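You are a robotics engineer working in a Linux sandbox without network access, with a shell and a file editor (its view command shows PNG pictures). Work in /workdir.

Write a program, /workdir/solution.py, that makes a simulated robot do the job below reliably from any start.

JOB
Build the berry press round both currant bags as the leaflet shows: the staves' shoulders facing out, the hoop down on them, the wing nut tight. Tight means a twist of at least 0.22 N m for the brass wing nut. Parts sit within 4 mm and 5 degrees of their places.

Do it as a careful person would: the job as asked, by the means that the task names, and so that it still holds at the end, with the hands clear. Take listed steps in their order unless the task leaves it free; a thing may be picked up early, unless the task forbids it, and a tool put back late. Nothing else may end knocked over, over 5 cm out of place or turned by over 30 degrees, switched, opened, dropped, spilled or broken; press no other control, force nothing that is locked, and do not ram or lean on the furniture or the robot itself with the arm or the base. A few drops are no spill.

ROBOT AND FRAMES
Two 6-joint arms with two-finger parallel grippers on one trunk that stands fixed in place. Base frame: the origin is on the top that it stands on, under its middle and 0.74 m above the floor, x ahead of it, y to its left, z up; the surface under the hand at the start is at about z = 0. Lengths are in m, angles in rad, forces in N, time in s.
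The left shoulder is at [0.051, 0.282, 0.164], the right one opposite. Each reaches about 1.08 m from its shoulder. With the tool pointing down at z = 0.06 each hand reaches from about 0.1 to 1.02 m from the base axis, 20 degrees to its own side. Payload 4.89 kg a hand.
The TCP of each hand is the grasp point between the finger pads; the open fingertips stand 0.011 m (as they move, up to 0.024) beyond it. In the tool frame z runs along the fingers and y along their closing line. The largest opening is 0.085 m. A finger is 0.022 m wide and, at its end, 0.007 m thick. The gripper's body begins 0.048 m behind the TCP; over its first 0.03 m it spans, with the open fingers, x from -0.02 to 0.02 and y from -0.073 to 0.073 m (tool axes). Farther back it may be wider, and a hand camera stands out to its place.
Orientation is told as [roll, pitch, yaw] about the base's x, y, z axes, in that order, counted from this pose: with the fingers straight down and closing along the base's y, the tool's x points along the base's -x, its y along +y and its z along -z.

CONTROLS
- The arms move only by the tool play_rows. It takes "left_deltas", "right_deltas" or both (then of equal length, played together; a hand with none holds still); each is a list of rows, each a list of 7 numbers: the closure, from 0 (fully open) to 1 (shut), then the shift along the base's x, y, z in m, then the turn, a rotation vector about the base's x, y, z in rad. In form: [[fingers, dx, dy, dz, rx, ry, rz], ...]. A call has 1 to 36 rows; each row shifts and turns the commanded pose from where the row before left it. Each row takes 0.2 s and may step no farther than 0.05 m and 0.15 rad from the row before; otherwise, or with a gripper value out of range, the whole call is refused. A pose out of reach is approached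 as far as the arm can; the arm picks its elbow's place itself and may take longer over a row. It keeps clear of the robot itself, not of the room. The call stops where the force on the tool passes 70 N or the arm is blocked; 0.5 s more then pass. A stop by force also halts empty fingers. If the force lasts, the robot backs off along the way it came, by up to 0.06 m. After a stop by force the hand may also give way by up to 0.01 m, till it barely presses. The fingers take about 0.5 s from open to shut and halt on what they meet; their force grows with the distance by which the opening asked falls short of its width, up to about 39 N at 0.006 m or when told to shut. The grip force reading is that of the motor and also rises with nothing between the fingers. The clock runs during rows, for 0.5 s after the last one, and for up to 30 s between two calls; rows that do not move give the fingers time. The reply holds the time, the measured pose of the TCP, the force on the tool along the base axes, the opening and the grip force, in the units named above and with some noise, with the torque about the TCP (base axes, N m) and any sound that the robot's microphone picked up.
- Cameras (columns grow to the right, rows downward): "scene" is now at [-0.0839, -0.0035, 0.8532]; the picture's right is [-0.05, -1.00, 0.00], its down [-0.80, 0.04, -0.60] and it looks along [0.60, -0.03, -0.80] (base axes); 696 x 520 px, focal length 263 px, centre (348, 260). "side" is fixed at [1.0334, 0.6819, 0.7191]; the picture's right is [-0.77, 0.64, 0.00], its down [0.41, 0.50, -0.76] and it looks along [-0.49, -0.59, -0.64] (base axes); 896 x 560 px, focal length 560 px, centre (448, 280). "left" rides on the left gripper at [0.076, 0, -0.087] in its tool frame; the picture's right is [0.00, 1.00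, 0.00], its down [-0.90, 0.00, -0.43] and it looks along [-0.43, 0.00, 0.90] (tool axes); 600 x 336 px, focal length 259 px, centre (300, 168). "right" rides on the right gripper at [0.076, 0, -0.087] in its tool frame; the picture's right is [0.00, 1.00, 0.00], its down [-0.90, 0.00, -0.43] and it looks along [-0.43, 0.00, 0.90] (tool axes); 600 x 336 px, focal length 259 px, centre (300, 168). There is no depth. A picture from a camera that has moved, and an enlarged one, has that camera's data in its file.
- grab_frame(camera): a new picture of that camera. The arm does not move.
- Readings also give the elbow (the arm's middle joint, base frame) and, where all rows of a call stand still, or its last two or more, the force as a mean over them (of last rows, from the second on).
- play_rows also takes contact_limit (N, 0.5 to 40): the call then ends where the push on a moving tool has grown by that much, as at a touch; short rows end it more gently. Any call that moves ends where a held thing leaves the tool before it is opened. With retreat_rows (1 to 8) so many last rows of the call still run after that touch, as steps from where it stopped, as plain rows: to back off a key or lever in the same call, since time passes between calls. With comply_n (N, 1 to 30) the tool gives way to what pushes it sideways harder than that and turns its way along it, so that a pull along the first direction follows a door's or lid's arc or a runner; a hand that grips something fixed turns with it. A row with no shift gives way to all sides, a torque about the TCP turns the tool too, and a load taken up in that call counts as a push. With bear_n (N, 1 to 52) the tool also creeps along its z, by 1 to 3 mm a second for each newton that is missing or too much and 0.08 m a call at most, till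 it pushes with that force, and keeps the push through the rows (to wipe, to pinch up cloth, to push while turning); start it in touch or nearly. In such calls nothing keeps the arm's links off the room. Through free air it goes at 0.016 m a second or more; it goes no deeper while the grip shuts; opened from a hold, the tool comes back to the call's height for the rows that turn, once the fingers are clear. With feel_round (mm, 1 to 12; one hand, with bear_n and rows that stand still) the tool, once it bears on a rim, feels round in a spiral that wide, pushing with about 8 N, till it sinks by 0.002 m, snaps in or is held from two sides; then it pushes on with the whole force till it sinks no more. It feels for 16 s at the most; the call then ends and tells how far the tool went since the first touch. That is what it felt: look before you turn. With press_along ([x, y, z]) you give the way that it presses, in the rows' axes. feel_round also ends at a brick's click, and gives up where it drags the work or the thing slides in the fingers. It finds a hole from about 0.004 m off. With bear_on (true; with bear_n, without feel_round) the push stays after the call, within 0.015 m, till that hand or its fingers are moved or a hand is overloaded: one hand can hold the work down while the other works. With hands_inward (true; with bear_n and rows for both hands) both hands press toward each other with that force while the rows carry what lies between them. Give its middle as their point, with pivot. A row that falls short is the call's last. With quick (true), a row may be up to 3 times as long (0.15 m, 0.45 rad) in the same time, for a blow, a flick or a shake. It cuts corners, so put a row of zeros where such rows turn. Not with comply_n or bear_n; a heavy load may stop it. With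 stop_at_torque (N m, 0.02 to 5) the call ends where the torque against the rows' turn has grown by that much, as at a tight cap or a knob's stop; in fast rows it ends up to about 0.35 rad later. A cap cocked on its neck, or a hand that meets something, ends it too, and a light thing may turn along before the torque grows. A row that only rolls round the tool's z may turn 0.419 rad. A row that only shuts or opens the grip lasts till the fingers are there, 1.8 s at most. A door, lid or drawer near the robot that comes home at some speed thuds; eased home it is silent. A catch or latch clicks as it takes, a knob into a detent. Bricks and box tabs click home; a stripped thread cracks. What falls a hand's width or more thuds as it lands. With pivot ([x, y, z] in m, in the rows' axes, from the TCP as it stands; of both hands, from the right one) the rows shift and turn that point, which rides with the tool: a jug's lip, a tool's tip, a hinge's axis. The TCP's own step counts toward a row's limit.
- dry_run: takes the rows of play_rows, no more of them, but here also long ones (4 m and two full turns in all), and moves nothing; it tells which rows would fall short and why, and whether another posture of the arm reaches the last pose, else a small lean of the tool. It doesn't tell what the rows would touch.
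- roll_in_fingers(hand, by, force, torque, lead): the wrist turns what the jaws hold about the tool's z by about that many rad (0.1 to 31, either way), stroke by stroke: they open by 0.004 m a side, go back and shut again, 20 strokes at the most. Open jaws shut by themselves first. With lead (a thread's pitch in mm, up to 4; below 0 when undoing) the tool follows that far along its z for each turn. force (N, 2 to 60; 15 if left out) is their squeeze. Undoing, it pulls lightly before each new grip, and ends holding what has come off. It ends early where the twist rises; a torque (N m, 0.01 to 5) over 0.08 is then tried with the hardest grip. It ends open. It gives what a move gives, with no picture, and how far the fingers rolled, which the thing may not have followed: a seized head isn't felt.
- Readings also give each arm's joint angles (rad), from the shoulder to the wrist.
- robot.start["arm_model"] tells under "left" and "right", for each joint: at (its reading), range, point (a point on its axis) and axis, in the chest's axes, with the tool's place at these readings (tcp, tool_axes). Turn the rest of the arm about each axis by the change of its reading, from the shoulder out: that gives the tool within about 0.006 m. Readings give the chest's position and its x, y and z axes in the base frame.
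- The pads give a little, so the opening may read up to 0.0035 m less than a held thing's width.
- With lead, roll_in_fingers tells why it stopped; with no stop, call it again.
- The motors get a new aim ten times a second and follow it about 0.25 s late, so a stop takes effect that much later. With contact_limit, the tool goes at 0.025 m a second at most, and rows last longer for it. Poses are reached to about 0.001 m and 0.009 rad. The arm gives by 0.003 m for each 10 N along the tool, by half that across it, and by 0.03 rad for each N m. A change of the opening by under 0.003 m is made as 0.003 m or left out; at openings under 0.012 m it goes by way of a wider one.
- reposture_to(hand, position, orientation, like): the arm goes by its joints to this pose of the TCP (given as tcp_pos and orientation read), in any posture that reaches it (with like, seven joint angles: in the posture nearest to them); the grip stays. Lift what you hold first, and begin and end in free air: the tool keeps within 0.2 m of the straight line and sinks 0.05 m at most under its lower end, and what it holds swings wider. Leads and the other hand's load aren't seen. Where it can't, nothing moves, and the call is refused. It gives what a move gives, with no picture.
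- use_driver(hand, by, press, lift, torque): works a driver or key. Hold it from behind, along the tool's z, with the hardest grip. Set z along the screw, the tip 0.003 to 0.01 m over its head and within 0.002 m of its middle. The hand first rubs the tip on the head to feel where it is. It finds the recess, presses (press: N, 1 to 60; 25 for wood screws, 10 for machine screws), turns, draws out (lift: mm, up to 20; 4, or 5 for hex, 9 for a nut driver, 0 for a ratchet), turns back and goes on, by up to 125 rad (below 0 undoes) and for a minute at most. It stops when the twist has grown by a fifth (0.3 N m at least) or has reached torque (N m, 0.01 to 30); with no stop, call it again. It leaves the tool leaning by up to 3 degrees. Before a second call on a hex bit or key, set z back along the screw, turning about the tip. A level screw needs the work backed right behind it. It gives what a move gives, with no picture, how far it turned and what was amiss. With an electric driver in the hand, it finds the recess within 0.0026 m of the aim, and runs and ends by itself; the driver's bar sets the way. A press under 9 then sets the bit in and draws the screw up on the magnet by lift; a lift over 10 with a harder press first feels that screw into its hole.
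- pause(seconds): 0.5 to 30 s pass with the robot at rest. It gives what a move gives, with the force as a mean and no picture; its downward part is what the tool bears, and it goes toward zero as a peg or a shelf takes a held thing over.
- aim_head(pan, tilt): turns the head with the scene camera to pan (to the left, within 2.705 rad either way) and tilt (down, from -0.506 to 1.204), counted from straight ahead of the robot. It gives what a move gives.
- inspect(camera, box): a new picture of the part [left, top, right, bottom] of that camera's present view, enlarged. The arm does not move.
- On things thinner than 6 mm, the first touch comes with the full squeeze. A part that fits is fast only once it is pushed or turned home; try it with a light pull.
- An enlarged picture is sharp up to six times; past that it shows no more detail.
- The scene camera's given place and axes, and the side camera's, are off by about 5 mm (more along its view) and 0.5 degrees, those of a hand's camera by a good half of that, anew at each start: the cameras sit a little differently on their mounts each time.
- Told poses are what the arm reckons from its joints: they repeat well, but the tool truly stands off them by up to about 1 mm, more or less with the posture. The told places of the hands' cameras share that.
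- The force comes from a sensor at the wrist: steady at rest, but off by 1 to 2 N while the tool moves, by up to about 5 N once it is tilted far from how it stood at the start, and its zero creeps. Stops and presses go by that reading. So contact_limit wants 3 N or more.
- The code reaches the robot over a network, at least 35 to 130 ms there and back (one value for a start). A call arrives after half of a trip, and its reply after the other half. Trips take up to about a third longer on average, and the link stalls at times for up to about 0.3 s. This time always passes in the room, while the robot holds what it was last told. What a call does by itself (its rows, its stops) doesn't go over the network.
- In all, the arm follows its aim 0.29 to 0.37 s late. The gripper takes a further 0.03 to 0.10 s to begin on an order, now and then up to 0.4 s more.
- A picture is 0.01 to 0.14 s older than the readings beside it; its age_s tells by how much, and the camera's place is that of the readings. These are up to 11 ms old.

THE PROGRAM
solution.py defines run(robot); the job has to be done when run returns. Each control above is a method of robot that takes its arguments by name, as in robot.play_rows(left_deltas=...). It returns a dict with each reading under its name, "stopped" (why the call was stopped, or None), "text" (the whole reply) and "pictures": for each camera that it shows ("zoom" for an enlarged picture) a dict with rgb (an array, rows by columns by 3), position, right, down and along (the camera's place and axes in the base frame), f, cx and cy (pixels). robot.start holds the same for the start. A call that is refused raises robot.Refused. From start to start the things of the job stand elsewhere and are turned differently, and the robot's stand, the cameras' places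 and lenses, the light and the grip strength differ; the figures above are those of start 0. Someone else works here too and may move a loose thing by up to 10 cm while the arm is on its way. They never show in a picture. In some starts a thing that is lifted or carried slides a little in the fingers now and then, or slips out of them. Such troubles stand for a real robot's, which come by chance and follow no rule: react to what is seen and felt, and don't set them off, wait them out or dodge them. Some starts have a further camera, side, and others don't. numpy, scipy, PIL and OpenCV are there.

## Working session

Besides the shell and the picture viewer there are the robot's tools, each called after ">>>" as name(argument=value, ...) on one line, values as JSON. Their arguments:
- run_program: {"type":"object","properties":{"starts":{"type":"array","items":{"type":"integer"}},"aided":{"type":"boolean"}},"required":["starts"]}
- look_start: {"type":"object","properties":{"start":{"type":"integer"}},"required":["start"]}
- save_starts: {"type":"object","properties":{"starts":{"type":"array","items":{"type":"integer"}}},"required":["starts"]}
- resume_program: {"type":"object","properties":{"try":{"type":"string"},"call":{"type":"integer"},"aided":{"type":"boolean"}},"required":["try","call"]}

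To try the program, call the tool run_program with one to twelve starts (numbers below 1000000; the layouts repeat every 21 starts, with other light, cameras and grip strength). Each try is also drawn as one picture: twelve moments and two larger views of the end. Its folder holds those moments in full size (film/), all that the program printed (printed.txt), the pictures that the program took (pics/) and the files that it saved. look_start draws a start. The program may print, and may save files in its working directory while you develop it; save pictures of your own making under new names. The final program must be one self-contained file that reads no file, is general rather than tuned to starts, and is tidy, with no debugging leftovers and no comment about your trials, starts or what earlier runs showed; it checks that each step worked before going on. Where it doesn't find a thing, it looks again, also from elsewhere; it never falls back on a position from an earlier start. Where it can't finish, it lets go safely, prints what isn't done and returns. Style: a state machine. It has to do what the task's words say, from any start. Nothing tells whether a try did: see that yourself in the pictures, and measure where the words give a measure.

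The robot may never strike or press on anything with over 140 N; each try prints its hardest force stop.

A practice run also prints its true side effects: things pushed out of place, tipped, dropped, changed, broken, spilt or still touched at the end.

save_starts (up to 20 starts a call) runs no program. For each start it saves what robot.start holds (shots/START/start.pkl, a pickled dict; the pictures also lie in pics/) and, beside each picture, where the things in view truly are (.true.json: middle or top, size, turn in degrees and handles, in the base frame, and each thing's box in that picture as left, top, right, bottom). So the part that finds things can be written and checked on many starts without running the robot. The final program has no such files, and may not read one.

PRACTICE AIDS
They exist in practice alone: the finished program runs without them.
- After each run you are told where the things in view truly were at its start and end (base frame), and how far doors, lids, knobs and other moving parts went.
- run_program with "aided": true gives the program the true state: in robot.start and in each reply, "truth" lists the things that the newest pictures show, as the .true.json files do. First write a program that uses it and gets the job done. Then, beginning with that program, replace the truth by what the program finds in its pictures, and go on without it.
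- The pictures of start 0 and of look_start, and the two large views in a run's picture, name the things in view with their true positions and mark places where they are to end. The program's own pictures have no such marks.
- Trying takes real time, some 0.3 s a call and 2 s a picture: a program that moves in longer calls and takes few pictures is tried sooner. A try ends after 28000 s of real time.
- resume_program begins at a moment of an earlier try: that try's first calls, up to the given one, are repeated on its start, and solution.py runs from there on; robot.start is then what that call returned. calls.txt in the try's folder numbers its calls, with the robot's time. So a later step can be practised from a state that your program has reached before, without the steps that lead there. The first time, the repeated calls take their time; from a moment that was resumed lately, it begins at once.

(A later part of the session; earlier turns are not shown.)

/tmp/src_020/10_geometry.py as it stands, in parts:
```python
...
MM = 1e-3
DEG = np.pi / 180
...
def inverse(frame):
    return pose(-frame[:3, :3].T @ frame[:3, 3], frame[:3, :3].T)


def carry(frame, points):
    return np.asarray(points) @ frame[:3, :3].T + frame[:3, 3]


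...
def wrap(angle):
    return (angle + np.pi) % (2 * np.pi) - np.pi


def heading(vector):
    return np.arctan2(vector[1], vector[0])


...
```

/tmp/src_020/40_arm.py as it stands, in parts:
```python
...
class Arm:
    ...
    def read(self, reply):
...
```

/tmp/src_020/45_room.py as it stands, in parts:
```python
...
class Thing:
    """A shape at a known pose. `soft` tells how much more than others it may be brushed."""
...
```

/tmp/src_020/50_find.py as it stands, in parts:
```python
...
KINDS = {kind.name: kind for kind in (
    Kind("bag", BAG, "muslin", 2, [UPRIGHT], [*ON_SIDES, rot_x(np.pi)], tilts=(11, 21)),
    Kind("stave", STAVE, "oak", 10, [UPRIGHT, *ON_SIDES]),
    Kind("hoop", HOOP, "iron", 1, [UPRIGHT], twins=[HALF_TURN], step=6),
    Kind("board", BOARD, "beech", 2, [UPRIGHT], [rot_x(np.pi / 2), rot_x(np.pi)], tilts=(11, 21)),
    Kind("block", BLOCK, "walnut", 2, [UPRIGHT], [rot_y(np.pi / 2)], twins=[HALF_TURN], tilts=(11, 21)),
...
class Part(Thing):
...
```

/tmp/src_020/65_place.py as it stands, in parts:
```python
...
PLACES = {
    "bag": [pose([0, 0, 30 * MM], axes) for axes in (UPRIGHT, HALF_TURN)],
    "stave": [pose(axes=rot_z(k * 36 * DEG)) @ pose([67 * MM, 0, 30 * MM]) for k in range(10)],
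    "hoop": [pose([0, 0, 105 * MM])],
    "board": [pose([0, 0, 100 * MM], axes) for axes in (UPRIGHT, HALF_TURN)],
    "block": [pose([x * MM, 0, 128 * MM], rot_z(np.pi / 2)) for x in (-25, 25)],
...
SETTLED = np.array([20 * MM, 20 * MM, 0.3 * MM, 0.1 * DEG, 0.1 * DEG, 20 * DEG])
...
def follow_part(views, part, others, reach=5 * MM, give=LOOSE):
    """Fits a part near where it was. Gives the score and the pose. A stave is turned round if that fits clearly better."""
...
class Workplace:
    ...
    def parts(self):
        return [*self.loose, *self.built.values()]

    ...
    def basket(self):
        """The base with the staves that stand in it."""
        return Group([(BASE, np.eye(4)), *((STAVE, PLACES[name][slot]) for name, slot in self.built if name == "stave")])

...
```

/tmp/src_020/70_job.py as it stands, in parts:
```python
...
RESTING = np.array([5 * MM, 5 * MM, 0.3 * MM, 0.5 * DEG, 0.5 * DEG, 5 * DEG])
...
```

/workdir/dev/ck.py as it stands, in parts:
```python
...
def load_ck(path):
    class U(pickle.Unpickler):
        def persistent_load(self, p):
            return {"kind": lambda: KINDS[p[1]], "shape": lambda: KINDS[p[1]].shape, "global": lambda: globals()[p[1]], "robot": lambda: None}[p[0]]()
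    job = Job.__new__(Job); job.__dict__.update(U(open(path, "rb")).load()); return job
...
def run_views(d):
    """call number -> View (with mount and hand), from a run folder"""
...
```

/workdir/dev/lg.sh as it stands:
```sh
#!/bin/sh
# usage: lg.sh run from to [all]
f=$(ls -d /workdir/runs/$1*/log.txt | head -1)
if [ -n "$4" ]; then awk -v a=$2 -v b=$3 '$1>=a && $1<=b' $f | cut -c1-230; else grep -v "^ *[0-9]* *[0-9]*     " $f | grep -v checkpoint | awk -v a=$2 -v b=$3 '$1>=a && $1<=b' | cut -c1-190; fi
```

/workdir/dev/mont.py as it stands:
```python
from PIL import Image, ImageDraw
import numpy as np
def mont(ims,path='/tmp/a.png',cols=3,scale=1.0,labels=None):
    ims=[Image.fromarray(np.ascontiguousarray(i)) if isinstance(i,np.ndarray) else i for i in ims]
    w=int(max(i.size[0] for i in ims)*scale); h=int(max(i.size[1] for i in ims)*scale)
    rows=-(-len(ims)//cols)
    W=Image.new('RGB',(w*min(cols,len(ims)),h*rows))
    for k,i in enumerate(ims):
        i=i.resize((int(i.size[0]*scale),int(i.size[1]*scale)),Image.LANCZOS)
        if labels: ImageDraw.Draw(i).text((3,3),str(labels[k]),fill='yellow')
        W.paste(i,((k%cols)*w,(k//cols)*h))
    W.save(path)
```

```bash
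cd /workdir; dev/lg.sh 020_start19 500 760 | grep -v audit | cut -c1-160
```

```text
 502   743   lowered [-0.2 -0.2 1.4] [0.6 0.7 0.4] [-0.09 0.1 -0.02] True
 508   748   base 0.613 [-0.265 0.419 0.073] -0.0528
 509   749   seen 0.823 newest 0.781 [-0.018 0.063 0.411] 0.549 tilt 0.343 z 100.1
 509   749   misfit 0.739 0.509
 509   753 == block 1 left [0.398 0.507 0.021] merit 0.813 16 10 give 0 t 1004.1
 512   758   seen 0.8 newest 0.8 [-1.7 -0.8 -0.1] 0.345 tilt 2 z 7.51
 515   760   seen 0.783 newest 0.686 [0.022 0.51 -0.336] 0.294 tilt 1.72 z 7.39
 518   762   gripped 0.1 20.2 [-0.1 0.9 -0.1]
 520   765 !! Setback the left arm did not arrive: stopped in row 8 (left hand): the held thing left the tool; the commanded pose is now the measured one
 523   768 leaflet 0.799 [0.276 0.002] 1.75
 549   786   base 0.603 [-1.8 -0.2 0.6] 0.0947
 549   790   again nut 0.579
 549   790   again block 0.821
 549   791 stock left missing {}
 549   794 == block 1 left [0.466 0.42 0.02] merit 0.571 16 10 give 0 t 1053.9
 552   800   seen 0.83 newest 0.83 [-1.2 -0.2 -0] 0.152 tilt 0.708 z 7.64
 555   802   seen 0.827 newest 0.768 [-0.246 0.119 -0.139] 0.209 tilt 0.51 z 7.57
 558   804   gripped 0.1 19.9 [-0.3 0.7 0.1]
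 561   811   in hand 0.725 0.664 [-0.199 -0.778 0.417] [-0.632 0.677 -0.014] 24.1
 562   812   base 0.689 [1.6 -0.2 0] -0.104
 565   817   lowered [0.6 -0.9 -0.7] [-0.2 1.2 0.9] [-0.12 -0.02 0.03] True
 571   821   base 0.692 [-0.294 0.085 -0.051] -0.0175
 572   822   seen 0.768 newest 0.715 [-1.2 0.2 0.4] 0.511 tilt 0.479 z 128.0
 572   822   misfit 0.895 0.505
 572   823 == block 0 left [0.319 0.597 0.011] merit 0.571 16 10 give 0 t 1107.5
 575   827   seen 0.804 newest 0.804 [-2.4 -0.8 -0] 0.137 tilt 0.199 z -1.1
 578   829   seen 0.725 newest 0.594 [-0.044 -0.224 0.544] 0.211 tilt 0.26 z -0.615
 581   831   gripped 0.1 19.6 [-0.5 0.5 0.1]
 584   837   in hand 0.74 0.695 [-0.373 -0.33 0.731] [1 0.7 0.5] 24.1
 585   838   base 0.691 [0.148 -0.019 0.045] 0.0982
 588   843   lowered [0.1 -0.2 -1.4] [0.1 1.4 1.1] [-0.13 0.03 0.01] True
 594   847   base 0.636 [-0.509 0.116 0.157] -0.0393
 595   848   seen 0.792 newest 0.767 [-1.3 -0.1 -0.2] 0.51 tilt 0.409 z 127.5
 595   848   misfit 0.904 0.534
 595   848 == plate 0 right [0.657 -0.21 0.016] merit 1.01 16 10 give 0 t 857.7
 599   854   seen 0.86 newest 0.86 [0.174 0.678 -0.001] 0.498 tilt 9.1 z 0.541
 602   856   seen 0.886 newest 0.885 [0.163 0.108 -0.006] 0.25 tilt 9.12 z 0.575
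 605   858   gripped -0.6 19.9 [-0.8 0.6 0.6]
 608   864   in hand 0.78 0.728 [0.271 -0.221 -0.036] [-0.31 0.087 0.066] 30.4
 609   865   base 0.739 [0.8 -0.1 -0.1] 0.21
 613   875   lowered [-0.086 0.225 0.754] [-1 0.5 -1] [-0.06 -0.17 -0.02] True
 619   879   base 0.733 [-0.131 -0.094 -0.356] 0.0502
 620   879   seen 0.782 newest 0.758 [0.201 -0.061 0.764] 0.424 tilt 0.372 z 152.5
 620   879   misfit 0.952 0.403
 620   879 == nut 0 left [0.459 0.3 0.024] merit 0.774 16 10 give 0 t 1157.2
 624   885   seen 0.802 newest 0.802 [0.534 0.072 0.096] 0.299 tilt 0.121 z 8.46
 627   887   seen 0.8 newest 0.791 [-0.07 -0.24 0.271] 0.429 tilt 0.312 z 8.68
 630   889   gripped -0.6 19.9 [-0.5 1.3 -0.1]
 634   899   in hand 0.821 0.762 [1.1 1.2 2.4] [0.005 0.27 -0.186] 30.4
 635   900   base 0.636 [-0.502 -0.287 0.043] -0.357
 638   906   lowered [0 -0 1.9] [0.8 1 -2.9] [-0.1 0.01 0.03] True
 644   922   seen 0.843 newest 0.843 [-0.482 -0.067 -0.008] 0.0373 tilt 0.364 z 180.9
 648   933   stroke 1 [442.6 34.8 179.1] -2.91 [1.8 3.8 4.7] [0.08 -0.03 0.05] 30.4 False
 652   937   seen 0.852 newest 0.852 [-0.085 -0.671 -0.008] 0.504 tilt 0.286 z 179.0
 656   945   stroke 2 [443.3 35.7 177.7] -2.9 [6.1 1.1 1.3] [-0.07 -0.13 0.05] 30.4 False
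 660   949   seen 0.858 newest 0.858 [0.217 -0.625 0.012] 0.439 tilt 0.523 z 177.5
 664   958   stroke 3 [442.2 34.8 175.7] -2.9 [3 3.3 2] [0.01 -0.12 0.05] 30.4 False
 668   962   seen 0.834 newest 0.834 [0.268 -0.641 0.052] 0.236 tilt 0.38 z 175.6
 672   972   stroke 4 [441.7 35 173.9] -2.9 [2.6 4.8 2.3] [-0.12 -0.06 0.06] 30.4 False
 676   977   seen 0.844 newest 0.844 [-0.8 -0.6 0.1] 0.301 tilt 0.211 z 174.0
 680   984   stroke 5 [442.9 34.9 172.8] -2.9 [5.5 -0.2 0.6] [-0.04 -0.25 0.06] 30.4 False
 684   988   seen 0.833 newest 0.833 [-0.107 0.195 0.102] 0.251 tilt 0.778 z 172.7
 688  1003   stroke 6 [442.3 35 170.9] -2.9 [3.2 3.1 2.7] [0 0 0.07] 30.4 False
 692  1007   seen 0.813 newest 0.813 [0.265 -0.015 0.079] 0.225 tilt 0.563 z 170.9
 696  1014   stroke 7 [440.9 35.8 170.7] 1.68 [0.5 0.4 -0.1] [-0.1 0.01 -0.17] 30.4 True
 699  1020   twist 1.61 [0.34 0.23 0.24] 0.04 0.633 30.8 [-0.5 0.6 0.4]
 702  1026   twist 1.52 [0.3 0.23 0.09] 0.04 0.533 31.2 [-0.2 -0.1 0.1]
 705  1032   twist 1.43 [0.36 0.41 0.13] 0.04 0.535 31.6 [0.9 0.1 -0.5]
 708  1039   twist 1.35 [0.25 0.25 0.36] 0.04 0.537 31.6 [-0.2 3.9 0]
 711  1047   twist 1.25 [0.52 0.39 0.25] 0.04 0.539 31.6 [-0.4 4.7 -0.1]
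 714  1055   twist 1.16 [0.41 0.37 0.51] 0.04 0.435 31.6 [0.1 0.4 -0.2]
 720  1062   base 0.645 [0.513 0.189 0.436] -0.0511
 720  1062   final hoop 0 0.661 0.464 0.372
 720  1062   final board 1 0.596 0.659 1.98
 720  1062   final board 0 0.629 0.934 0.597
 720  1062   final block 1 0.599 2.02 0.557
 720  1062   final block 0 0.66 3.95 0.53
 720  1062   final plate 0 0.678 1.8 0.588
 723  1067 leaflet 0.801 [0.276 0.002] 1.77
 732  1081 leaflet 0.76 [0.274 0.1] 1.76
```

```bash
cd /workdir; dev/lg.sh 020_start8 390 630 | grep -v "audit\|stroke\|twist" | cut -c1-160 | head -70
```

```text
 394   577   base 0.695 [-0.283 0.059 0.289] 0.0527
 395   577   seen 0.8 newest 0.767 [-0.09 0.106 -0.229] 0.468 tilt 0.0917 z 104.7
 395   577   misfit 0.656 0.416
 395   580 == board 0 left [0.609 0.185 0.022] merit 0.413 16 3 give 0 t 769.7
 398   585   seen 0.734 newest 0.734 [-0.097 0.461 0.124] 1.12 tilt 0.778 z 7.49
 401   587   seen 0.864 newest 0.886 [0.2 -0.2 1.1] 0.573 tilt 0.375 z 8.88
 404   590   gripped 0 35.8 [-1.7 -1.3 1.3]
 408   599   in hand 0.783 0.758 [-1.2 0.1 -0.8] [0.226 -0.404 -0.28] 14
 409   599   base 0.685 [0.119 -0.324 -0.2] -0.0133
 412   608   lowered [-0.2 -0.2 1.6] [-0.2 1.2 1.6] [-0.12 -0.02 0.03] True
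 418   613   base 0.67 [0.206 0.003 -0.073] -0.116
 419   614   seen 0.891 newest 0.832 [0.5 1 0.8] 0.333 tilt 0.271 z 100.7
 419   614   misfit 1.06 0.282
 419   615 == board 1 left [0.617 0.39 0.022] merit 0.392 16 3 give 0 t 820.0
 422   619   seen 0.798 newest 0.798 [-0.188 -0.418 -0.286] 0.494 tilt 0.549 z 8.09
 425   621   seen 0.838 newest 0.826 [0.8 0.6 -0.9] 0.372 tilt 0.57 z 7.13
 428   624   gripped 0 35.9 [-1.6 -0.9 0.3]
 431   631   in hand 0.797 0.761 [1.1 0.7 -1.7] [-0.9 0.3 0.3] 14
 432   632   base 0.692 [-0.466 -0.069 0.166] -0.00856
 435   641   lowered [0.142 0.446 -0.092] [0.5 1.3 1.2] [-0.22 0.04 -0.02] True
 441   646   base 0.65 [0.29 0.209 -0.096] 0.201
 442   647   seen 0.859 newest 0.812 [0.2 1.2 0.2] 0.62 tilt 0.398 z 99.9
 442   647   misfit 1.52 0.785
 442   648 == block 0 left [0.45 0.384 0.021] merit 0.731 16 10 give 0 t 868.3
 445   654   seen 0.846 newest 0.846 [0.367 -0.472 -0.062] 0.297 tilt 0.663 z 8.23
 448   656   seen 0.847 newest 0.789 [-0.159 0.008 0.381] 0.238 tilt 0.537 z 8.65
 451   659   gripped 0.1 35.8 [0.9 1 0.5]
 455   669   in hand 0.673 0.754 [1.5 -1.2 1.8] [1.4 1.6 0.4] 24.1
 456   670   base 0.671 [-0.164 0.262 -0.124] -0.137
 459   676   lowered [0.222 -0.159 0.711] [-0.3 0.5 -0.1] [-0.05 -0.03 -0.01] True
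 465   680   base 0.656 [0.076 -0.167 0.251] -0.0359
 466   681   seen 0.726 newest 0.661 [-0.25 -0.425 0.258] 0.701 tilt 0.0412 z 128.2
 466   681   misfit 0.296 0.737
 466   683 == block 1 left [0.397 0.39 0.021] merit 0.731 16 10 give 0 t 919.2
 470   689   seen 0.76 newest 0.76 [0.146 -0.429 -0.152] 0.239 tilt 1.31 z 8.08
 473   691   seen 0.811 newest 0.779 [-0.036 -0.124 -0.193] 0.159 tilt 1.26 z 7.82
 476   694   gripped 0.1 36.1 [0.7 1 1.1]
 480   702   in hand 0.741 0.72 [1.2 -1.4 -0.4] [-0.9 -0.2 0.5] 24.1
 481   703   base 0.659 [-0.174 -0.34 -0.248] 0.00932
 484   709   lowered [-0 -0.2 1.5] [-0.3 0 2.1] [-0.03 -0.02 0] True
 490   713   base 0.644 [0.207 0.331 -0.046] 0.0874
 491   714   seen 0.717 newest 0.669 [0.9 0.1 -0] 0.497 tilt 0.128 z 127.9
 491   714   misfit 0.701 0.413
 491   714 == plate 0 right [0.621 -0.354 0.018] merit 1.01 16 10 give 0 t 728.6
 495   720   seen 0.806 newest 0.806 [0.419 -0.404 0.113] 0.148 tilt 0.213 z 8.64
 498   722   seen 0.796 newest 0.787 [0.057 -0.114 -0.088] 0.0608 tilt 0.265 z 8.51
 501   725   gripped -0.6 35.1 [0.1 0.9 -0.2]
 504   730   in hand 0.819 0.771 [-0.025 0.195 0.107] [-0.205 0.332 -0.029] 30.4
 505   731   base 0.706 [-0.7 -1.3 0] -0.0108
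 509   740   lowered [-0.4 -0.2 0.9] [0.2 0.4 -1.7] [-0.06 0.05 0] True
 515   745   base 0.738 [0.205 -0.059 0.003] -0.0191
 516   745   seen 0.769 newest 0.727 [0.214 0.065 0.557] 0.16 tilt 0.151 z 152.5
 516   745   misfit 0.646 0.154
 516   746 == nut 0 left [0.46 0.195 0.025] merit 0.774 16 10 give 0 t 982.6
 520   751   seen 0.812 newest 0.812 [0.762 0.087 0.011] 0.514 tilt 0.949 z 8.97
 523   752   seen 0.851 newest 0.852 [-0.206 -0.208 -0.681] 0.334 tilt 0.713 z 8.35
 526   755   gripped -0.6 35.8 [-0.2 -0.2 1.4]
 530   764   in hand 0.848 0.793 [-1.3 -1.1 -0.7] [-0.344 0.059 -0.083] 30.4
 531   765   base 0.617 [0.4 1.4 0.1] 0.0181
 534   772   lowered [0.7 -1 1.1] [-0.7 -0.4 -1.8] [-0.13 -0.12 0.01] True
 540   786   seen 0.853 newest 0.853 [-0.486 0.298 -0.071] 0.234 tilt 0.407 z 180.2
 548   799   seen 0.868 newest 0.868 [-1 -0.1 -0] 0.36 tilt 0.492 z 178.8
 556   814   seen 0.821 newest 0.821 [0.311 -0.617 0.044] 0.306 tilt 0.787 z 177.4
 564   827   seen 0.841 newest 0.841 [-0.069 0.392 -0.036] 0.307 tilt 0.333 z 175.7
 572   840   seen 0.861 newest 0.861 [-0.069 -0.106 0.056] 0.238 tilt 0.132 z 174.1
 580   852   seen 0.832 newest 0.832 [-0.367 0.18 0.062] 0.322 tilt 0.555 z 172.6
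 588   873   seen 0.824 newest 0.824 [-0.171 -0.192 0.031] 0.272 tilt 0.0769 z 171.1
 613   923   base 0.609 [0.119 -0.179 -0.192] 0.0898
 613   923   final hoop 0 0.701 1.73 0.353
 613   923   final board 0 0.665 4.01 1.52
```

```bash
cd /workdir; ls runs/020_start19/o0[5-7]* | tr '\n' ' '; python - <<'EOF'
import cv2,numpy as np,glob
d='/workdir/runs/020_start19/'
fs=[glob.glob(d+p)[0] for p in ('o0595_put*','o0620_put*','o0635_base*','o0720_final*')]
ims=[cv2.resize(cv2.imread(f),(900,504),interpolation=cv2.INTER_CUBIC) for f in fs]
cv2.imwrite('/tmp/a.png',np.vstack([np.hstack(ims[:2]),np.hstack(ims[2:])]))
EOF
dev/lg.sh 020_start19 605 646 all | grep "   " | cut -c1-200
```

```text
runs/020_start19/o0508_base.jpg runs/020_start19/o0509_put.jpg runs/020_start19/o0515_approach.jpg runs/020_start19/o0549_stock.jpg runs/020_start19/o0555_approach.jpg runs/020_start19/o0561_held.jpg runs/020_start19/o0562_base.jpg runs/020_start19/o0571_base.jpg runs/020_start19/o0572_put.jpg runs/020_start19/o0578_approach.jpg runs/020_start19/o0584_held.jpg runs/020_start19/o0585_base.jpg runs/020_start19/o0594_base.jpg runs/020_start19/o0595_put.jpg runs/020_start19/o0602_approach.jpg runs/020_start19/o0608_held.jpg runs/020_start19/o0609_base.jpg runs/020_start19/o0619_base.jpg runs/020_start19/o0620_put.jpg runs/020_start19/o0627_approach.jpg runs/020_start19/o0634_held.jpg runs/020_start19/o0635_base.jpg runs/020_start19/o0644_nut.jpg runs/020_start19/o0652_nut.jpg runs/020_start19/o0660_nut.jpg runs/020_start19/o0668_nut.jpg runs/020_start19/o0676_nut.jpg runs/020_start19/o0684_nut.jpg runs/020_start19/o0692_nut.jpg runs/020_start19/o0720_final.jpg  605   858     right 3 {} at [661.1 -209.4 39.5] roll -2.45 F [-0.8 0.6 0.6] T [-0.05 -0.12 -0.01] w 30.4 None
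 605   858   gripped -0.6 19.9 [-0.8 0.6 0.6]
 606   859     right 5 {'contact_limit': 20} at [660.5 -209.7 58.4] roll -2.45 F [-0.6 0.7 -2.1] T [-0.1 -0.1 -0.01] w 30.4 None
 607   863     right 22 {} at [441.6 36 250.1] roll -2.21 F [-0.3 0.3 -1.8] T [0 -0.06 -0.03] w 30.4 None
 608   864   in hand 0.78 0.728 [0.271 -0.221 -0.036] [-0.31 0.087 0.066] 30.4
 609   865   base 0.739 [0.8 -0.1 -0.1] 0.21
 610   866     right 4 {} at [442.7 35.1 249.6] roll -2.2 F [-0.1 0.1 -1.1] T [0 -0.03 -0.02] w 30.4 None
 611   867     right 4 {'contact_limit': 8} at [441.7 35 232.4] roll -2.2 F [-0.3 0.5 -1.4] T [-0.05 -0.05 -0.01] w 30.4 None
 612   872     right 36 {'contact_limit': 6} at [442.4 34.8 189.9] roll -2.2 F [-0.7 0.4 -1.5] T [-0.05 -0.1 -0.01] w 30.4 None
 613   875     right 8 {'contact_limit': 6} at [442.3 35.1 185.3] roll -2.2 F [-1 0.5 -1] T [-0.06 -0.17 -0.02] w 30.4 stopped in row 8 (right hand): the force on the tool changed by as much as was as
 613   875   lowered [-0.086 0.225 0.754] [-1 0.5 -1] [-0.06 -0.17 -0.02] True
 614   875     right 3 {} at [442.3 35.1 185.3] roll -2.2 F [-0.8 0.2 0.7] T [-0.01 -0.15 -0.01] w 41.2 None
 615   876     right 6 {'contact_limit': 8} at [442.2 34.6 215.1] roll -2.2 F [-0.4 0.4 0] T [-0.04 -0.06 -0.02] w 41.2 None
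 617   877     right 4 {} at [442.3 34.6 232.6] roll -2.2 F [-0.2 0.3 -0.2] T [-0.02 -0.02 -0.01] w 41.2 None
 618   878     right 8 {} at [482.2 34.9 244.5] roll -2.16 F [-0.9 0.3 -0.1] T [-0.05 -0.13 -0.02] w 41.2 None
 619   879   base 0.733 [-0.131 -0.094 -0.356] 0.0502
 620   879   seen 0.782 newest 0.758 [0.201 -0.061 0.764] 0.424 tilt 0.372 z 152.5
 620   879   misfit 0.952 0.403
 620   879 checkpoint  18
 620   879 == nut 0 left [0.459 0.3 0.024] merit 0.774 16 10 give 0 t 1157.2
 621   882     right 28 {} at [340.2 -559.6 480.3] roll 0.901 F [-0.6 0.5 0.2] T [-0.05 -0.09 -0.03] w 41.2 None
 622   883     left 3 {} at [339.5 559.7 480.2] roll -0.907 F [0.1 0.2 -0.2] T [0 0.01 0.03] w 47.2 None
 623   884     left 20 {} at [508.7 298.1 136.3] roll -1.64 F [0.7 0.6 0.2] T [-0.04 0.1 0.01] w 47.2 None
 624   885   seen 0.802 newest 0.802 [0.534 0.072 0.096] 0.299 tilt 0.121 z 8.46
 625   886     left 6 {} at [458.6 300.8 72.6] roll -1.64 F [0.2 0.1 0.1] T [0.02 0.02 0.03] w 47.2 None
 626   886     left 4 {'contact_limit': 8} at [459.6 299.8 66.1] roll -1.65 F [-0.1 1.1 0.4] T [-0.11 0 0.04] w 47.2 None
 627   887   seen 0.8 newest 0.791 [-0.07 -0.24 0.271] 0.429 tilt 0.312 z 8.68
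 628   887     left 4 {} at [459.2 299.9 67.4] roll -1.65 F [0.4 1.1 0.5] T [-0.13 0.06 0.02] w 47.2 None
 629   888     left 8 {'contact_limit': 6} at [458.6 300.1 37.2] roll -1.65 F [-0.1 0.9 -0.1] T [-0.09 0 0.03] w 47.2 None
 630   889     left 3 {} at [458.7 300.2 37.3] roll -1.65 F [-0.5 1.3 -0.1] T [-0.15 -0.09 0.04] w 30.4 None
 630   889   gripped -0.6 19.9 [-0.5 1.3 -0.1]
 631   890     left 6 {'contact_limit': 20} at [459.0 300.1 56.8] roll -1.65 F [0.3 0.4 -2.8] T [-0.02 0.06 0.02] w 30.4 None
 632   896     left 36 {} at [445.3 95.2 245.8] roll 1.88 F [-0.3 0.4 -1.8] T [-0.04 -0.03 0.01] w 30.4 None
 633   898     left 11 {} at [441.6 35.7 245.6] roll 2.9 F [0.3 0.8 -2.5] T [-0.06 0.05 0.03] w 30.4 None
 634   899   in hand 0.821 0.762 [1.1 1.2 2.4] [0.005 0.27 -0.186] 30.4
 635   900   base 0.636 [-0.502 -0.287 0.043] -0.357
 636   902     left 4 {} at [441.7 36.5 247.5] roll 2.9 F [-0.4 0.4 -2.4] T [-0.04 -0.05 0.01] w 30.4 None
 637   902     left 3 {'contact_limit': 8} at [441.4 36.5 234.1] roll 2.89 F [-0.6 0.9 -1.8] T [-0.09 -0.1 0.02] w 30.4 None
 638   906     left 22 {'contact_limit': 6} at [441.6 36.6 213.8] roll 2.89 F [0.8 1 -2.9] T [-0.1 0.01 0.03] w 30.4 stopped in row 21 (left hand): the force on the tool changed by as much as was aske
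 638   906   lowered [0 -0 1.9] [0.8 1 -2.9] [-0.1 0.01 0.03] True
 638   906 checkpoint nut 18
 639   916     left 24 {'bear_n': 4} at [441.6 36.4 211.9] roll -2.91 F [0.7 -2.9 2.5] T [0.01 0.05 0.06] w 30.4 None
 640   919     left 11 {'contact_limit': 7} at [441.6 36.4 211.9] roll -2.91 F [0 0.6 -3.7] T [-0.02 0.01 -0.01] w 30.4 stopped in row 10 (left hand): the force on the tool changed by as much as was a
 641   920     left 3 {} at [441.6 36.4 211.9] roll -2.91 F [0.2 1.1 0.1] T [-0.13 0.01 0.02] w 46 None
 642   920     left 4 {} at [441.5 37.1 252.1] roll -2.91 F [0 1.1 -0.8] T [-0.12 0.01 0] w 46 None
 643   922     left 15 {} at [441.3 36.6 252.4] roll 2.76 F [0.6 0.7 -0.1] T [-0.05 0.08 0.03] w 46 None
 644   922   seen 0.843 newest 0.843 [-0.482 -0.067 -0.008] 0.0373 tilt 0.364 z 180.9
 645   923     left 4 {} at [441.4 35.2 249.3] roll 2.75 F [0.3 1.1 0] T [-0.12 0.04 0.03] w 46 None
 646   924     left 9 {'contact_limit': 8} at [442.2 34.7 208.3] roll 2.75 F [0 0.3 0.6] T [-0.01 -0.01 0.01] w 46 None
```

View /tmp/a.png

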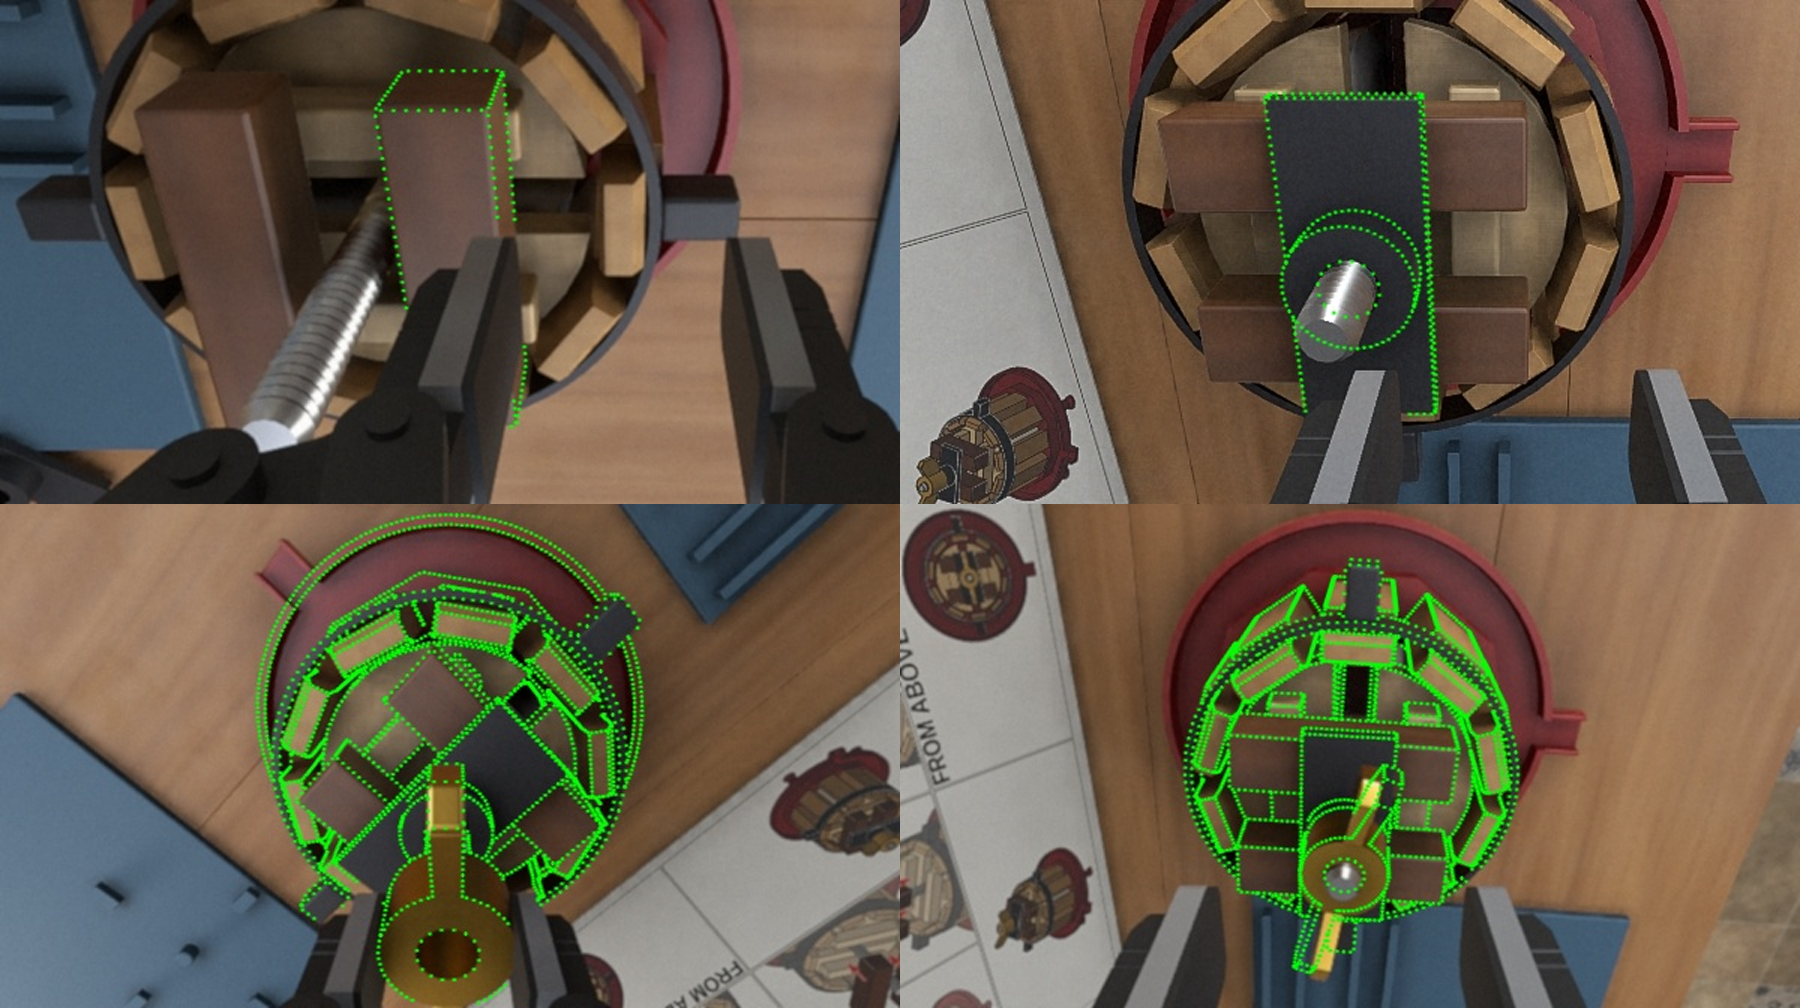

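```bash
cd /workdir; cat > dev/t1.py <<'EOF'
exec(open('/workdir/dev/ck.py').read())
def track(d):
    get=run_views(d); L=open(d+'/log.txt').read().splitlines()
    ck=sorted(glob.glob(d+'/ck*nut.pkl'))[-1]; job=load_ck(ck); c0=int(os.path.basename(ck)[2:6])
    calls=[int(l.split()[0]) for l in L if (' seen ' in l or ' base ' in l) and int(l.split()[0])>c0-35]
    for c in sorted(set(calls)):
        try: v=get(c)
        except Exception as e: continue
        if np.linalg.norm((v.eye-job.base.middle)[:2])>0.2: continue
        out=[]
        s,bf=follow_part([v],Thing(job.basket(),job.base.frame),job.parts(),3*MM,SETTLED)
        for key in (('block',0),('block',1),('plate',0),('board',0),('board',1)):
            p=job.built[key]; others=[q for q in job.built.values()]+([Part(KINDS['nut'],bf@PLACES['nut'][0])] if c>c0 else [])
            sc,f=follow_part([v],p,others,4*MM,RESTING); loc=inverse(bf)@f; pl=PLACES[key[0]][key[1]]
            dd=carry(loc,p.shape.middle)-carry(pl,p.shape.middle); out.append(f"{key[0][:3]}{key[1]} {sc:.2f} ({dd[0]*1e3:+.1f},{dd[1]*1e3:+.1f})")
        print(c,f"b{s:.2f}",'  '.join(out))
for a in sys.argv[1:]: print(a); track('/workdir/runs/'+a)
EOF
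python dev/t1.py 020_start19 020_start8
```

```text
020_start19
609 b0.73 blo0 0.76 (+0.2,-2.1)  blo1 0.54 (+0.6,-1.0)  pla0 0.25 (+1.1,-0.2)  boa0 0.72 (+0.1,+0.5)  boa1 0.66 (+0.6,-1.0)
619 b0.73 blo0 0.79 (+0.1,-1.8)  blo1 0.65 (+0.3,-0.7)  pla0 0.72 (-0.2,+0.4)  boa0 0.78 (-0.2,+0.7)  boa1 0.73 (+0.8,-0.9)
620 b0.75 blo0 0.84 (+0.1,-1.7)  blo1 0.72 (+0.4,-0.7)  pla0 0.77 (-0.1,+0.4)  boa0 0.80 (-0.2,+0.7)  boa1 0.72 (+0.7,-0.9)
635 b0.64 blo0 0.50 (+0.3,-2.1)  blo1 0.62 (+0.9,-0.7)  pla0 0.56 (+0.8,+0.5)  boa0 0.65 (+0.4,+0.8)  boa1 0.68 (+1.0,-1.2)
644 b0.70 blo0 0.49 (+0.2,-1.6)  blo1 0.68 (+1.2,-0.4)  pla0 0.72 (+0.8,+0.5)  boa0 0.67 (-0.5,+0.8)  boa1 0.72 (+1.2,-1.0)
652 b0.67 blo0 0.44 (-0.2,-2.0)  blo1 0.65 (+0.7,-0.8)  pla0 0.64 (+0.6,+0.1)  boa0 0.62 (+0.1,+0.8)  boa1 0.55 (+1.7,-1.3)
660 b0.66 blo0 0.65 (-0.0,-1.7)  blo1 0.71 (+1.2,-0.6)  pla0 0.66 (+0.9,+0.4)  boa0 0.75 (+0.3,+0.8)  boa1 0.72 (+1.1,-1.2)
668 b0.70 blo0 0.52 (-0.0,-1.7)  blo1 0.72 (+1.2,-0.5)  pla0 0.74 (+0.8,+0.4)  boa0 0.66 (+0.2,+1.0)  boa1 0.71 (+1.1,-1.1)
676 b0.70 blo0 0.47 (-0.1,-1.9)  blo1 0.66 (+0.8,-0.7)  pla0 0.68 (+0.6,+0.2)  boa0 0.62 (+0.4,+0.8)  boa1 0.53 (+1.7,-1.1)
684 b0.67 blo0 0.70 (-0.1,-1.9)  blo1 0.71 (+1.2,-0.7)  pla0 0.68 (+0.8,+0.1)  boa0 0.75 (+0.5,+0.9)  boa1 0.73 (+1.1,-1.2)
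692 b0.69 blo0 0.54 (+0.2,-1.7)  blo1 0.68 (+1.3,-0.4)  pla0 0.73 (+0.7,+0.4)  boa0 0.62 (-0.4,+0.9)  boa1 0.66 (+1.1,-1.0)
720 b0.65 blo0 0.68 (+0.2,-3.9)  blo1 0.56 (+1.0,-1.6)  pla0 0.60 (+0.9,-0.8)  boa0 0.63 (-0.2,+0.9)  boa1 0.56 (-1.0,-0.7)
020_start8
505 b0.69 blo0 0.65 (+0.6,+0.7)  blo1 0.52 (+0.7,-0.3)  pla0 0.24 (+5.5,-1.9)  boa0 0.64 (+0.7,+0.1)  boa1 0.64 (+0.6,-0.3)
515 b0.71 blo0 0.69 (+0.4,+1.0)  blo1 0.70 (+0.5,-0.2)  pla0 0.66 (-0.1,+0.3)  boa0 0.73 (+0.7,+0.5)  boa1 0.72 (+1.0,-0.3)
516 b0.76 blo0 0.72 (+0.4,+1.0)  blo1 0.74 (+0.8,-0.2)  pla0 0.73 (+0.1,+0.3)  boa0 0.75 (+0.7,+0.4)  boa1 0.76 (+0.9,-0.2)
531 b0.63 blo0 0.68 (-0.1,+0.2)  blo1 0.56 (+0.3,-0.5)  pla0 0.62 (-0.2,+0.1)  boa0 0.65 (+0.7,+0.0)  boa1 0.63 (+0.5,-0.4)
540 b0.71 blo0 0.69 (-0.7,+0.4)  blo1 0.52 (-0.0,-0.4)  pla0 0.71 (-0.4,+0.1)  boa0 0.64 (+0.3,-0.1)  boa1 0.60 (+0.7,-0.4)
548 b0.70 blo0 0.65 (-0.0,+1.0)  blo1 0.40 (+0.0,+0.1)  pla0 0.66 (-0.1,+0.5)  boa0 0.55 (+0.2,+0.6)  boa1 0.69 (+0.9,-0.3)
556 b0.69 blo0 0.71 (-0.4,+0.4)  blo1 0.69 (+0.3,-0.4)  pla0 0.67 (-0.4,+0.1)  boa0 0.72 (+0.3,+0.2)  boa1 0.77 (+0.5,-0.5)
564 b0.70 blo0 0.70 (-0.7,+0.3)  blo1 0.52 (+0.2,-0.5)  pla0 0.67 (-0.3,+0.0)  boa0 0.67 (+0.5,-0.1)  boa1 0.59 (+0.3,-0.5)
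572 b0.71 blo0 0.71 (-0.0,+1.1)  blo1 0.48 (+0.1,-0.1)  pla0 0.64 (+0.1,+0.5)  boa0 0.52 (+0.1,+0.7)  boa1 0.69 (+0.8,-0.3)
580 b0.69 blo0 0.73 (-0.3,+0.4)  blo1 0.69 (+0.2,-0.4)  pla0 0.71 (-0.4,+0.1)  boa0 0.73 (+0.3,+0.1)  boa1 0.76 (+0.5,-0.5)
588 b0.72 blo0 0.75 (-0.5,+0.4)  blo1 0.60 (+0.3,-0.4)  pla0 0.71 (-0.4,+0.2)  boa0 0.65 (+0.6,+0.0)  boa1 0.55 (+0.6,-0.5)
613 b0.59 blo0 0.46 (+1.2,+0.3)  blo1 0.63 (+0.6,+1.2)  pla0 0.65 (+0.2,+0.5)  boa0 0.60 (+4.8,-0.9)  boa1 0.60 (+2.1,-0.7)
```

```bash
cd /workdir; cat > dev/creep.py <<'EOF'
exec(open('/workdir/dev/ck.py').read())
KEYS=(('block',0),('block',1),('plate',0),('board',0),('board',1),('hoop',0))
def measure(job,views,nut):
    s,bf=follow_part(views,Thing(job.basket(),job.base.frame),job.parts(),3*MM,SETTLED); out=[]
    for key in KEYS:
        p=job.built[key]; others=list(job.built.values())+[Part(KINDS['nut'],bf@PLACES['nut'][0])]*nut
        sc,f=follow_part(views,p,others,4*MM,RESTING); loc=inverse(bf)@f; pl=PLACES[key[0]][key[1]]
        dd=carry(loc,p.shape.middle)-carry(pl,p.shape.middle); a=wrap(2*(heading(loc[:,0])-heading(pl[:,0])))/2
        out.append([dd[0]*1e3,dd[1]*1e3,a/DEG])
    return np.array(out),bf
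def track(d):
    L=open(d+'/log.txt').read().splitlines()
    if not any(' final ' in l for l in L): return
    get=run_views(d); ck=sorted(glob.glob(d+'/ck*nut.pkl'))[-1]; job=load_ck(ck); c0=int(os.path.basename(ck)[2:6])
    cf=int(next(l for l in L if ' final ' in l).split()[0]); tw=[l for l in L if ' twist ' in l]; ct=int(tw[0].split()[0])
    pre=[int(l.split()[0]) for l in L if ' seen ' in l and c0<int(l.split()[0])<ct][-4:]
    a,b0=measure(job,[get(c) for c in pre],1); b,b1=measure(job,[get(cf),get(cf-2)],1)
    print(os.path.basename(d),'steps',len(tw),'base turned',round(wrap(heading(b1[:,0])-heading(b0[:,0]))/DEG,1),'last',tw[-1].split('twist')[1][:30])
    print('   pre ',' '.join(f"{k[0][:3]}({x:+.1f},{y:+.1f},{t:+.1f})" for k,(x,y,t) in zip(KEYS,a)))
    print('   move',' '.join(f"{k[0][:3]}({x:+.1f},{y:+.1f},{t:+.1f})" for k,(x,y,t) in zip(KEYS,b-a)),flush=True)
for a in sys.argv[1:]:
    for d in sorted(glob.glob('/workdir/runs/'+a+'*')):
        try: track(d)
        except Exception as e: print(d,repr(e))
EOF
python dev/creep.py 019 020
```

```text
019_start10 steps 2 base turned 0.1 last  1.65 [0.56 0.37 0.29] -0.03 0
   pre  blo(-0.1,-0.6,-0.2) blo(+0.4,+0.8,+0.4) pla(+1.1,-0.2,-0.0) boa(-0.5,+0.7,-0.4) boa(+0.1,-1.0,+0.3) hoo(+0.6,+0.6,-0.0)
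   move blo(+0.3,+0.0,-0.1) blo(-0.3,+0.1,-0.1) pla(-0.4,-0.5,-0.1) boa(-0.1,-0.1,-0.2) boa(-0.4,+0.0,-0.6) hoo(-0.4,-0.2,+0.0)
019_start18 steps 3 base turned 0.1 last  1.58 [0.6 0.49 0.44] 0 -0.405
   pre  blo(-0.5,-0.8,+0.0) blo(+0.5,-0.8,+0.0) pla(+0.8,-0.7,+0.2) boa(-0.0,-0.2,-0.1) boa(-1.1,-1.1,+0.1) hoo(-1.0,-0.4,+1.1)
   move blo(-0.3,-0.1,-0.0) blo(-0.8,-0.1,+0.5) pla(-0.1,+0.3,+0.4) boa(+0.0,+0.2,+0.1) boa(-0.1,+0.0,+0.0) hoo(+0.3,+0.4,-0.1)
019_start5 steps 3 base turned 0.1 last  1.54 [0.54 0.44 0.38] -0.01 -
   pre  blo(-0.1,-0.8,-0.3) blo(-0.3,-1.1,+0.5) pla(+0.5,-0.8,-0.2) boa(-0.4,+0.4,+0.7) boa(-0.4,-1.0,+0.2) hoo(-0.6,-0.4,+0.5)
   move blo(-0.4,-0.1,-0.4) blo(-0.6,+0.2,-0.5) pla(+0.1,+0.9,+0.2) boa(+0.7,+0.2,-0.6) boa(+0.3,+0.0,+0.2) hoo(+0.3,+0.4,-0.4)
019_start6 steps 2 base turned 0.1 last  1.65 [0.61 0.4 0.37] 0.02 0.4
   pre  blo(-0.6,-0.8,-0.2) blo(+0.0,-0.7,-0.2) pla(-0.0,-1.0,+0.5) boa(-0.6,-0.4,+0.0) boa(-0.8,-0.7,+0.5) hoo(-0.9,-0.0,+1.1)
   move blo(+0.4,+0.1,-0.0) blo(-0.3,-0.1,-0.2) pla(+0.6,+0.5,-0.3) boa(+0.4,+0.1,-0.1) boa(-0.1,+0.1,-0.8) hoo(+0.4,+0.3,-0.2)
019_start7 steps 1 base turned -0.1 last  1.73 [0.64 0.51 0.38] -0.01 0
   pre  blo(-0.1,-0.5,-0.1) blo(+0.2,-1.5,+0.2) pla(+0.1,-0.2,+0.0) boa(-0.7,+1.2,-0.2) boa(+1.0,-1.3,+0.4) hoo(-0.5,-0.1,+0.3)
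   move blo(+0.1,-0.3,+0.1) blo(-0.0,+0.3,-0.2) pla(+0.6,+0.4,+0.6) boa(+0.1,+0.0,+0.1) boa(+0.0,-0.0,-0.1) hoo(+0.4,+0.2,-0.3)
019_start9 steps 1 base turned 0.0 last  1.73 [0.53 0.42 0.28] -0.02 0
   pre  blo(-0.9,-0.1,-0.5) blo(+0.3,-1.8,+0.0) pla(-0.1,-1.0,+0.3) boa(-0.2,-0.4,+0.2) boa(-0.1,-1.1,+0.1) hoo(-0.1,+0.0,-0.1)
   move blo(+0.4,-0.3,+0.7) blo(-0.5,-0.3,-0.1) pla(+0.4,+0.5,+0.1) boa(+0.6,+0.2,-0.8) boa(+0.5,-0.3,+0.1) hoo(+0.3,+0.3,-0.1)
020_start11 steps 4 base turned -0.0 last  1.47 [0.56 0.49 0.43] -0.01 0
   pre  blo(-0.2,-1.2,+0.1) blo(-0.1,+0.2,-0.0) pla(+0.6,-0.4,+0.3) boa(-0.6,-0.3,+0.3) boa(-0.5,-1.4,+0.1) hoo(-0.5,-0.1,+0.0)
   move blo(-0.4,-0.2,-0.8) blo(+0.6,-0.2,-0.3) pla(+0.5,+0.2,+0.0) boa(+0.7,+0.4,+0.1) boa(+0.5,-0.2,-0.3) hoo(+0.6,+0.2,+0.0)
020_start15 steps 1 base turned -0.0 last  1.67 [0.54 0.38 0.28] 0.01 1.
   pre  blo(-0.8,-0.3,-0.8) blo(-0.8,-1.1,-0.3) pla(+0.5,+0.3,+0.0) boa(-0.9,+1.5,+0.4) boa(-0.2,+1.0,-0.5) hoo(+0.4,+0.5,-1.0)
   move blo(+0.6,+0.2,-0.5) blo(-0.1,-0.2,-0.2) pla(-0.3,-0.3,+0.0) boa(+0.3,+0.2,-0.4) boa(-0.7,+0.0,-0.1) hoo(-0.4,-0.0,+0.3)
020_start16 steps 3 base turned 0.1 last  1.57 [0.59 0.52 0.48] 0 -0.23
   pre  blo(-0.2,-1.0,-0.2) blo(-0.4,-0.4,+0.1) pla(-0.4,-0.3,-0.3) boa(-1.2,-0.3,+0.2) boa(-1.5,-1.2,+0.0) hoo(-1.0,-0.7,+0.6)
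   move blo(-0.3,-0.5,-0.4) blo(-0.4,+0.1,+0.7) pla(+0.4,+0.2,+0.7) boa(-0.0,+0.1,+0.3) boa(+0.5,+0.0,-0.2) hoo(+0.6,+0.3,-0.4)
020_start17 steps 1 base turned 0.1 last  1.71 [0.54 0.4 0.34] 0.05 0.1
   pre  blo(-0.8,-0.9,-0.1) blo(-0.7,-1.5,+0.2) pla(+0.2,-1.2,+0.2) boa(-0.1,+1.4,-0.1) boa(-0.3,-1.0,-0.2) hoo(-0.4,-0.9,+0.1)
   move blo(+0.1,+0.0,+0.2) blo(-0.6,-0.0,-0.2) pla(+0.0,+0.7,+0.4) boa(+0.0,+0.1,+0.4) boa(+0.3,+0.1,+0.4) hoo(+0.4,+0.5,-0.4)
020_start19 steps 6 base turned -0.0 last  1.16 [0.41 0.37 0.51] 0.04 0.
   pre  blo(-0.0,-1.8,+1.0) blo(+1.2,-0.6,-0.0) pla(+0.8,+0.3,+0.0) boa(+0.2,+0.9,-0.8) boa(+1.3,-1.2,+0.2) hoo(+0.8,+0.3,-0.6)
   move blo(+0.9,-1.9,-1.3) blo(+0.1,-0.8,+0.1) pla(+0.2,-1.1,+0.5) boa(-0.2,+0.1,+1.3) boa(-1.9,+0.9,+1.6) hoo(-0.5,-0.3,+0.5)
020_start4 steps 2 base turned -0.1 last  1.63 [0.41 0.42 0.3] -0.03 0.
   pre  blo(+0.9,-0.8,-0.1) blo(+0.9,-1.7,+0.1) pla(+0.6,+0.4,-0.1) boa(+0.0,-0.1,+0.2) boa(+1.3,-2.3,-0.1) hoo(+0.3,-0.1,+1.0)
   move blo(-0.2,+0.2,-0.0) blo(-0.9,+0.2,+0.5) pla(-0.2,+0.4,+0.7) boa(+0.4,+0.1,-0.3) boa(-0.8,-0.2,+0.3) hoo(+0.1,+0.1,+0.1)
020_start8 steps 5 base turned 0.0 last  1.3 [0.48 0.49 0.45] 0.02 0.6
   pre  blo(-0.2,+0.4,+0.0) blo(+0.3,-0.3,+0.8) pla(-0.2,+0.2,-0.2) boa(+0.4,+0.2,+0.1) boa(+0.6,-0.5,-0.9) hoo(-0.5,-0.4,+0.3)
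   move blo(+0.4,+0.8,+1.4) blo(+0.1,+1.6,-0.5) pla(+0.1,+0.9,+0.8) boa(+3.5,-0.9,+1.4) boa(+1.3,-0.0,+1.6) hoo(+2.2,+0.7,-0.2)
```

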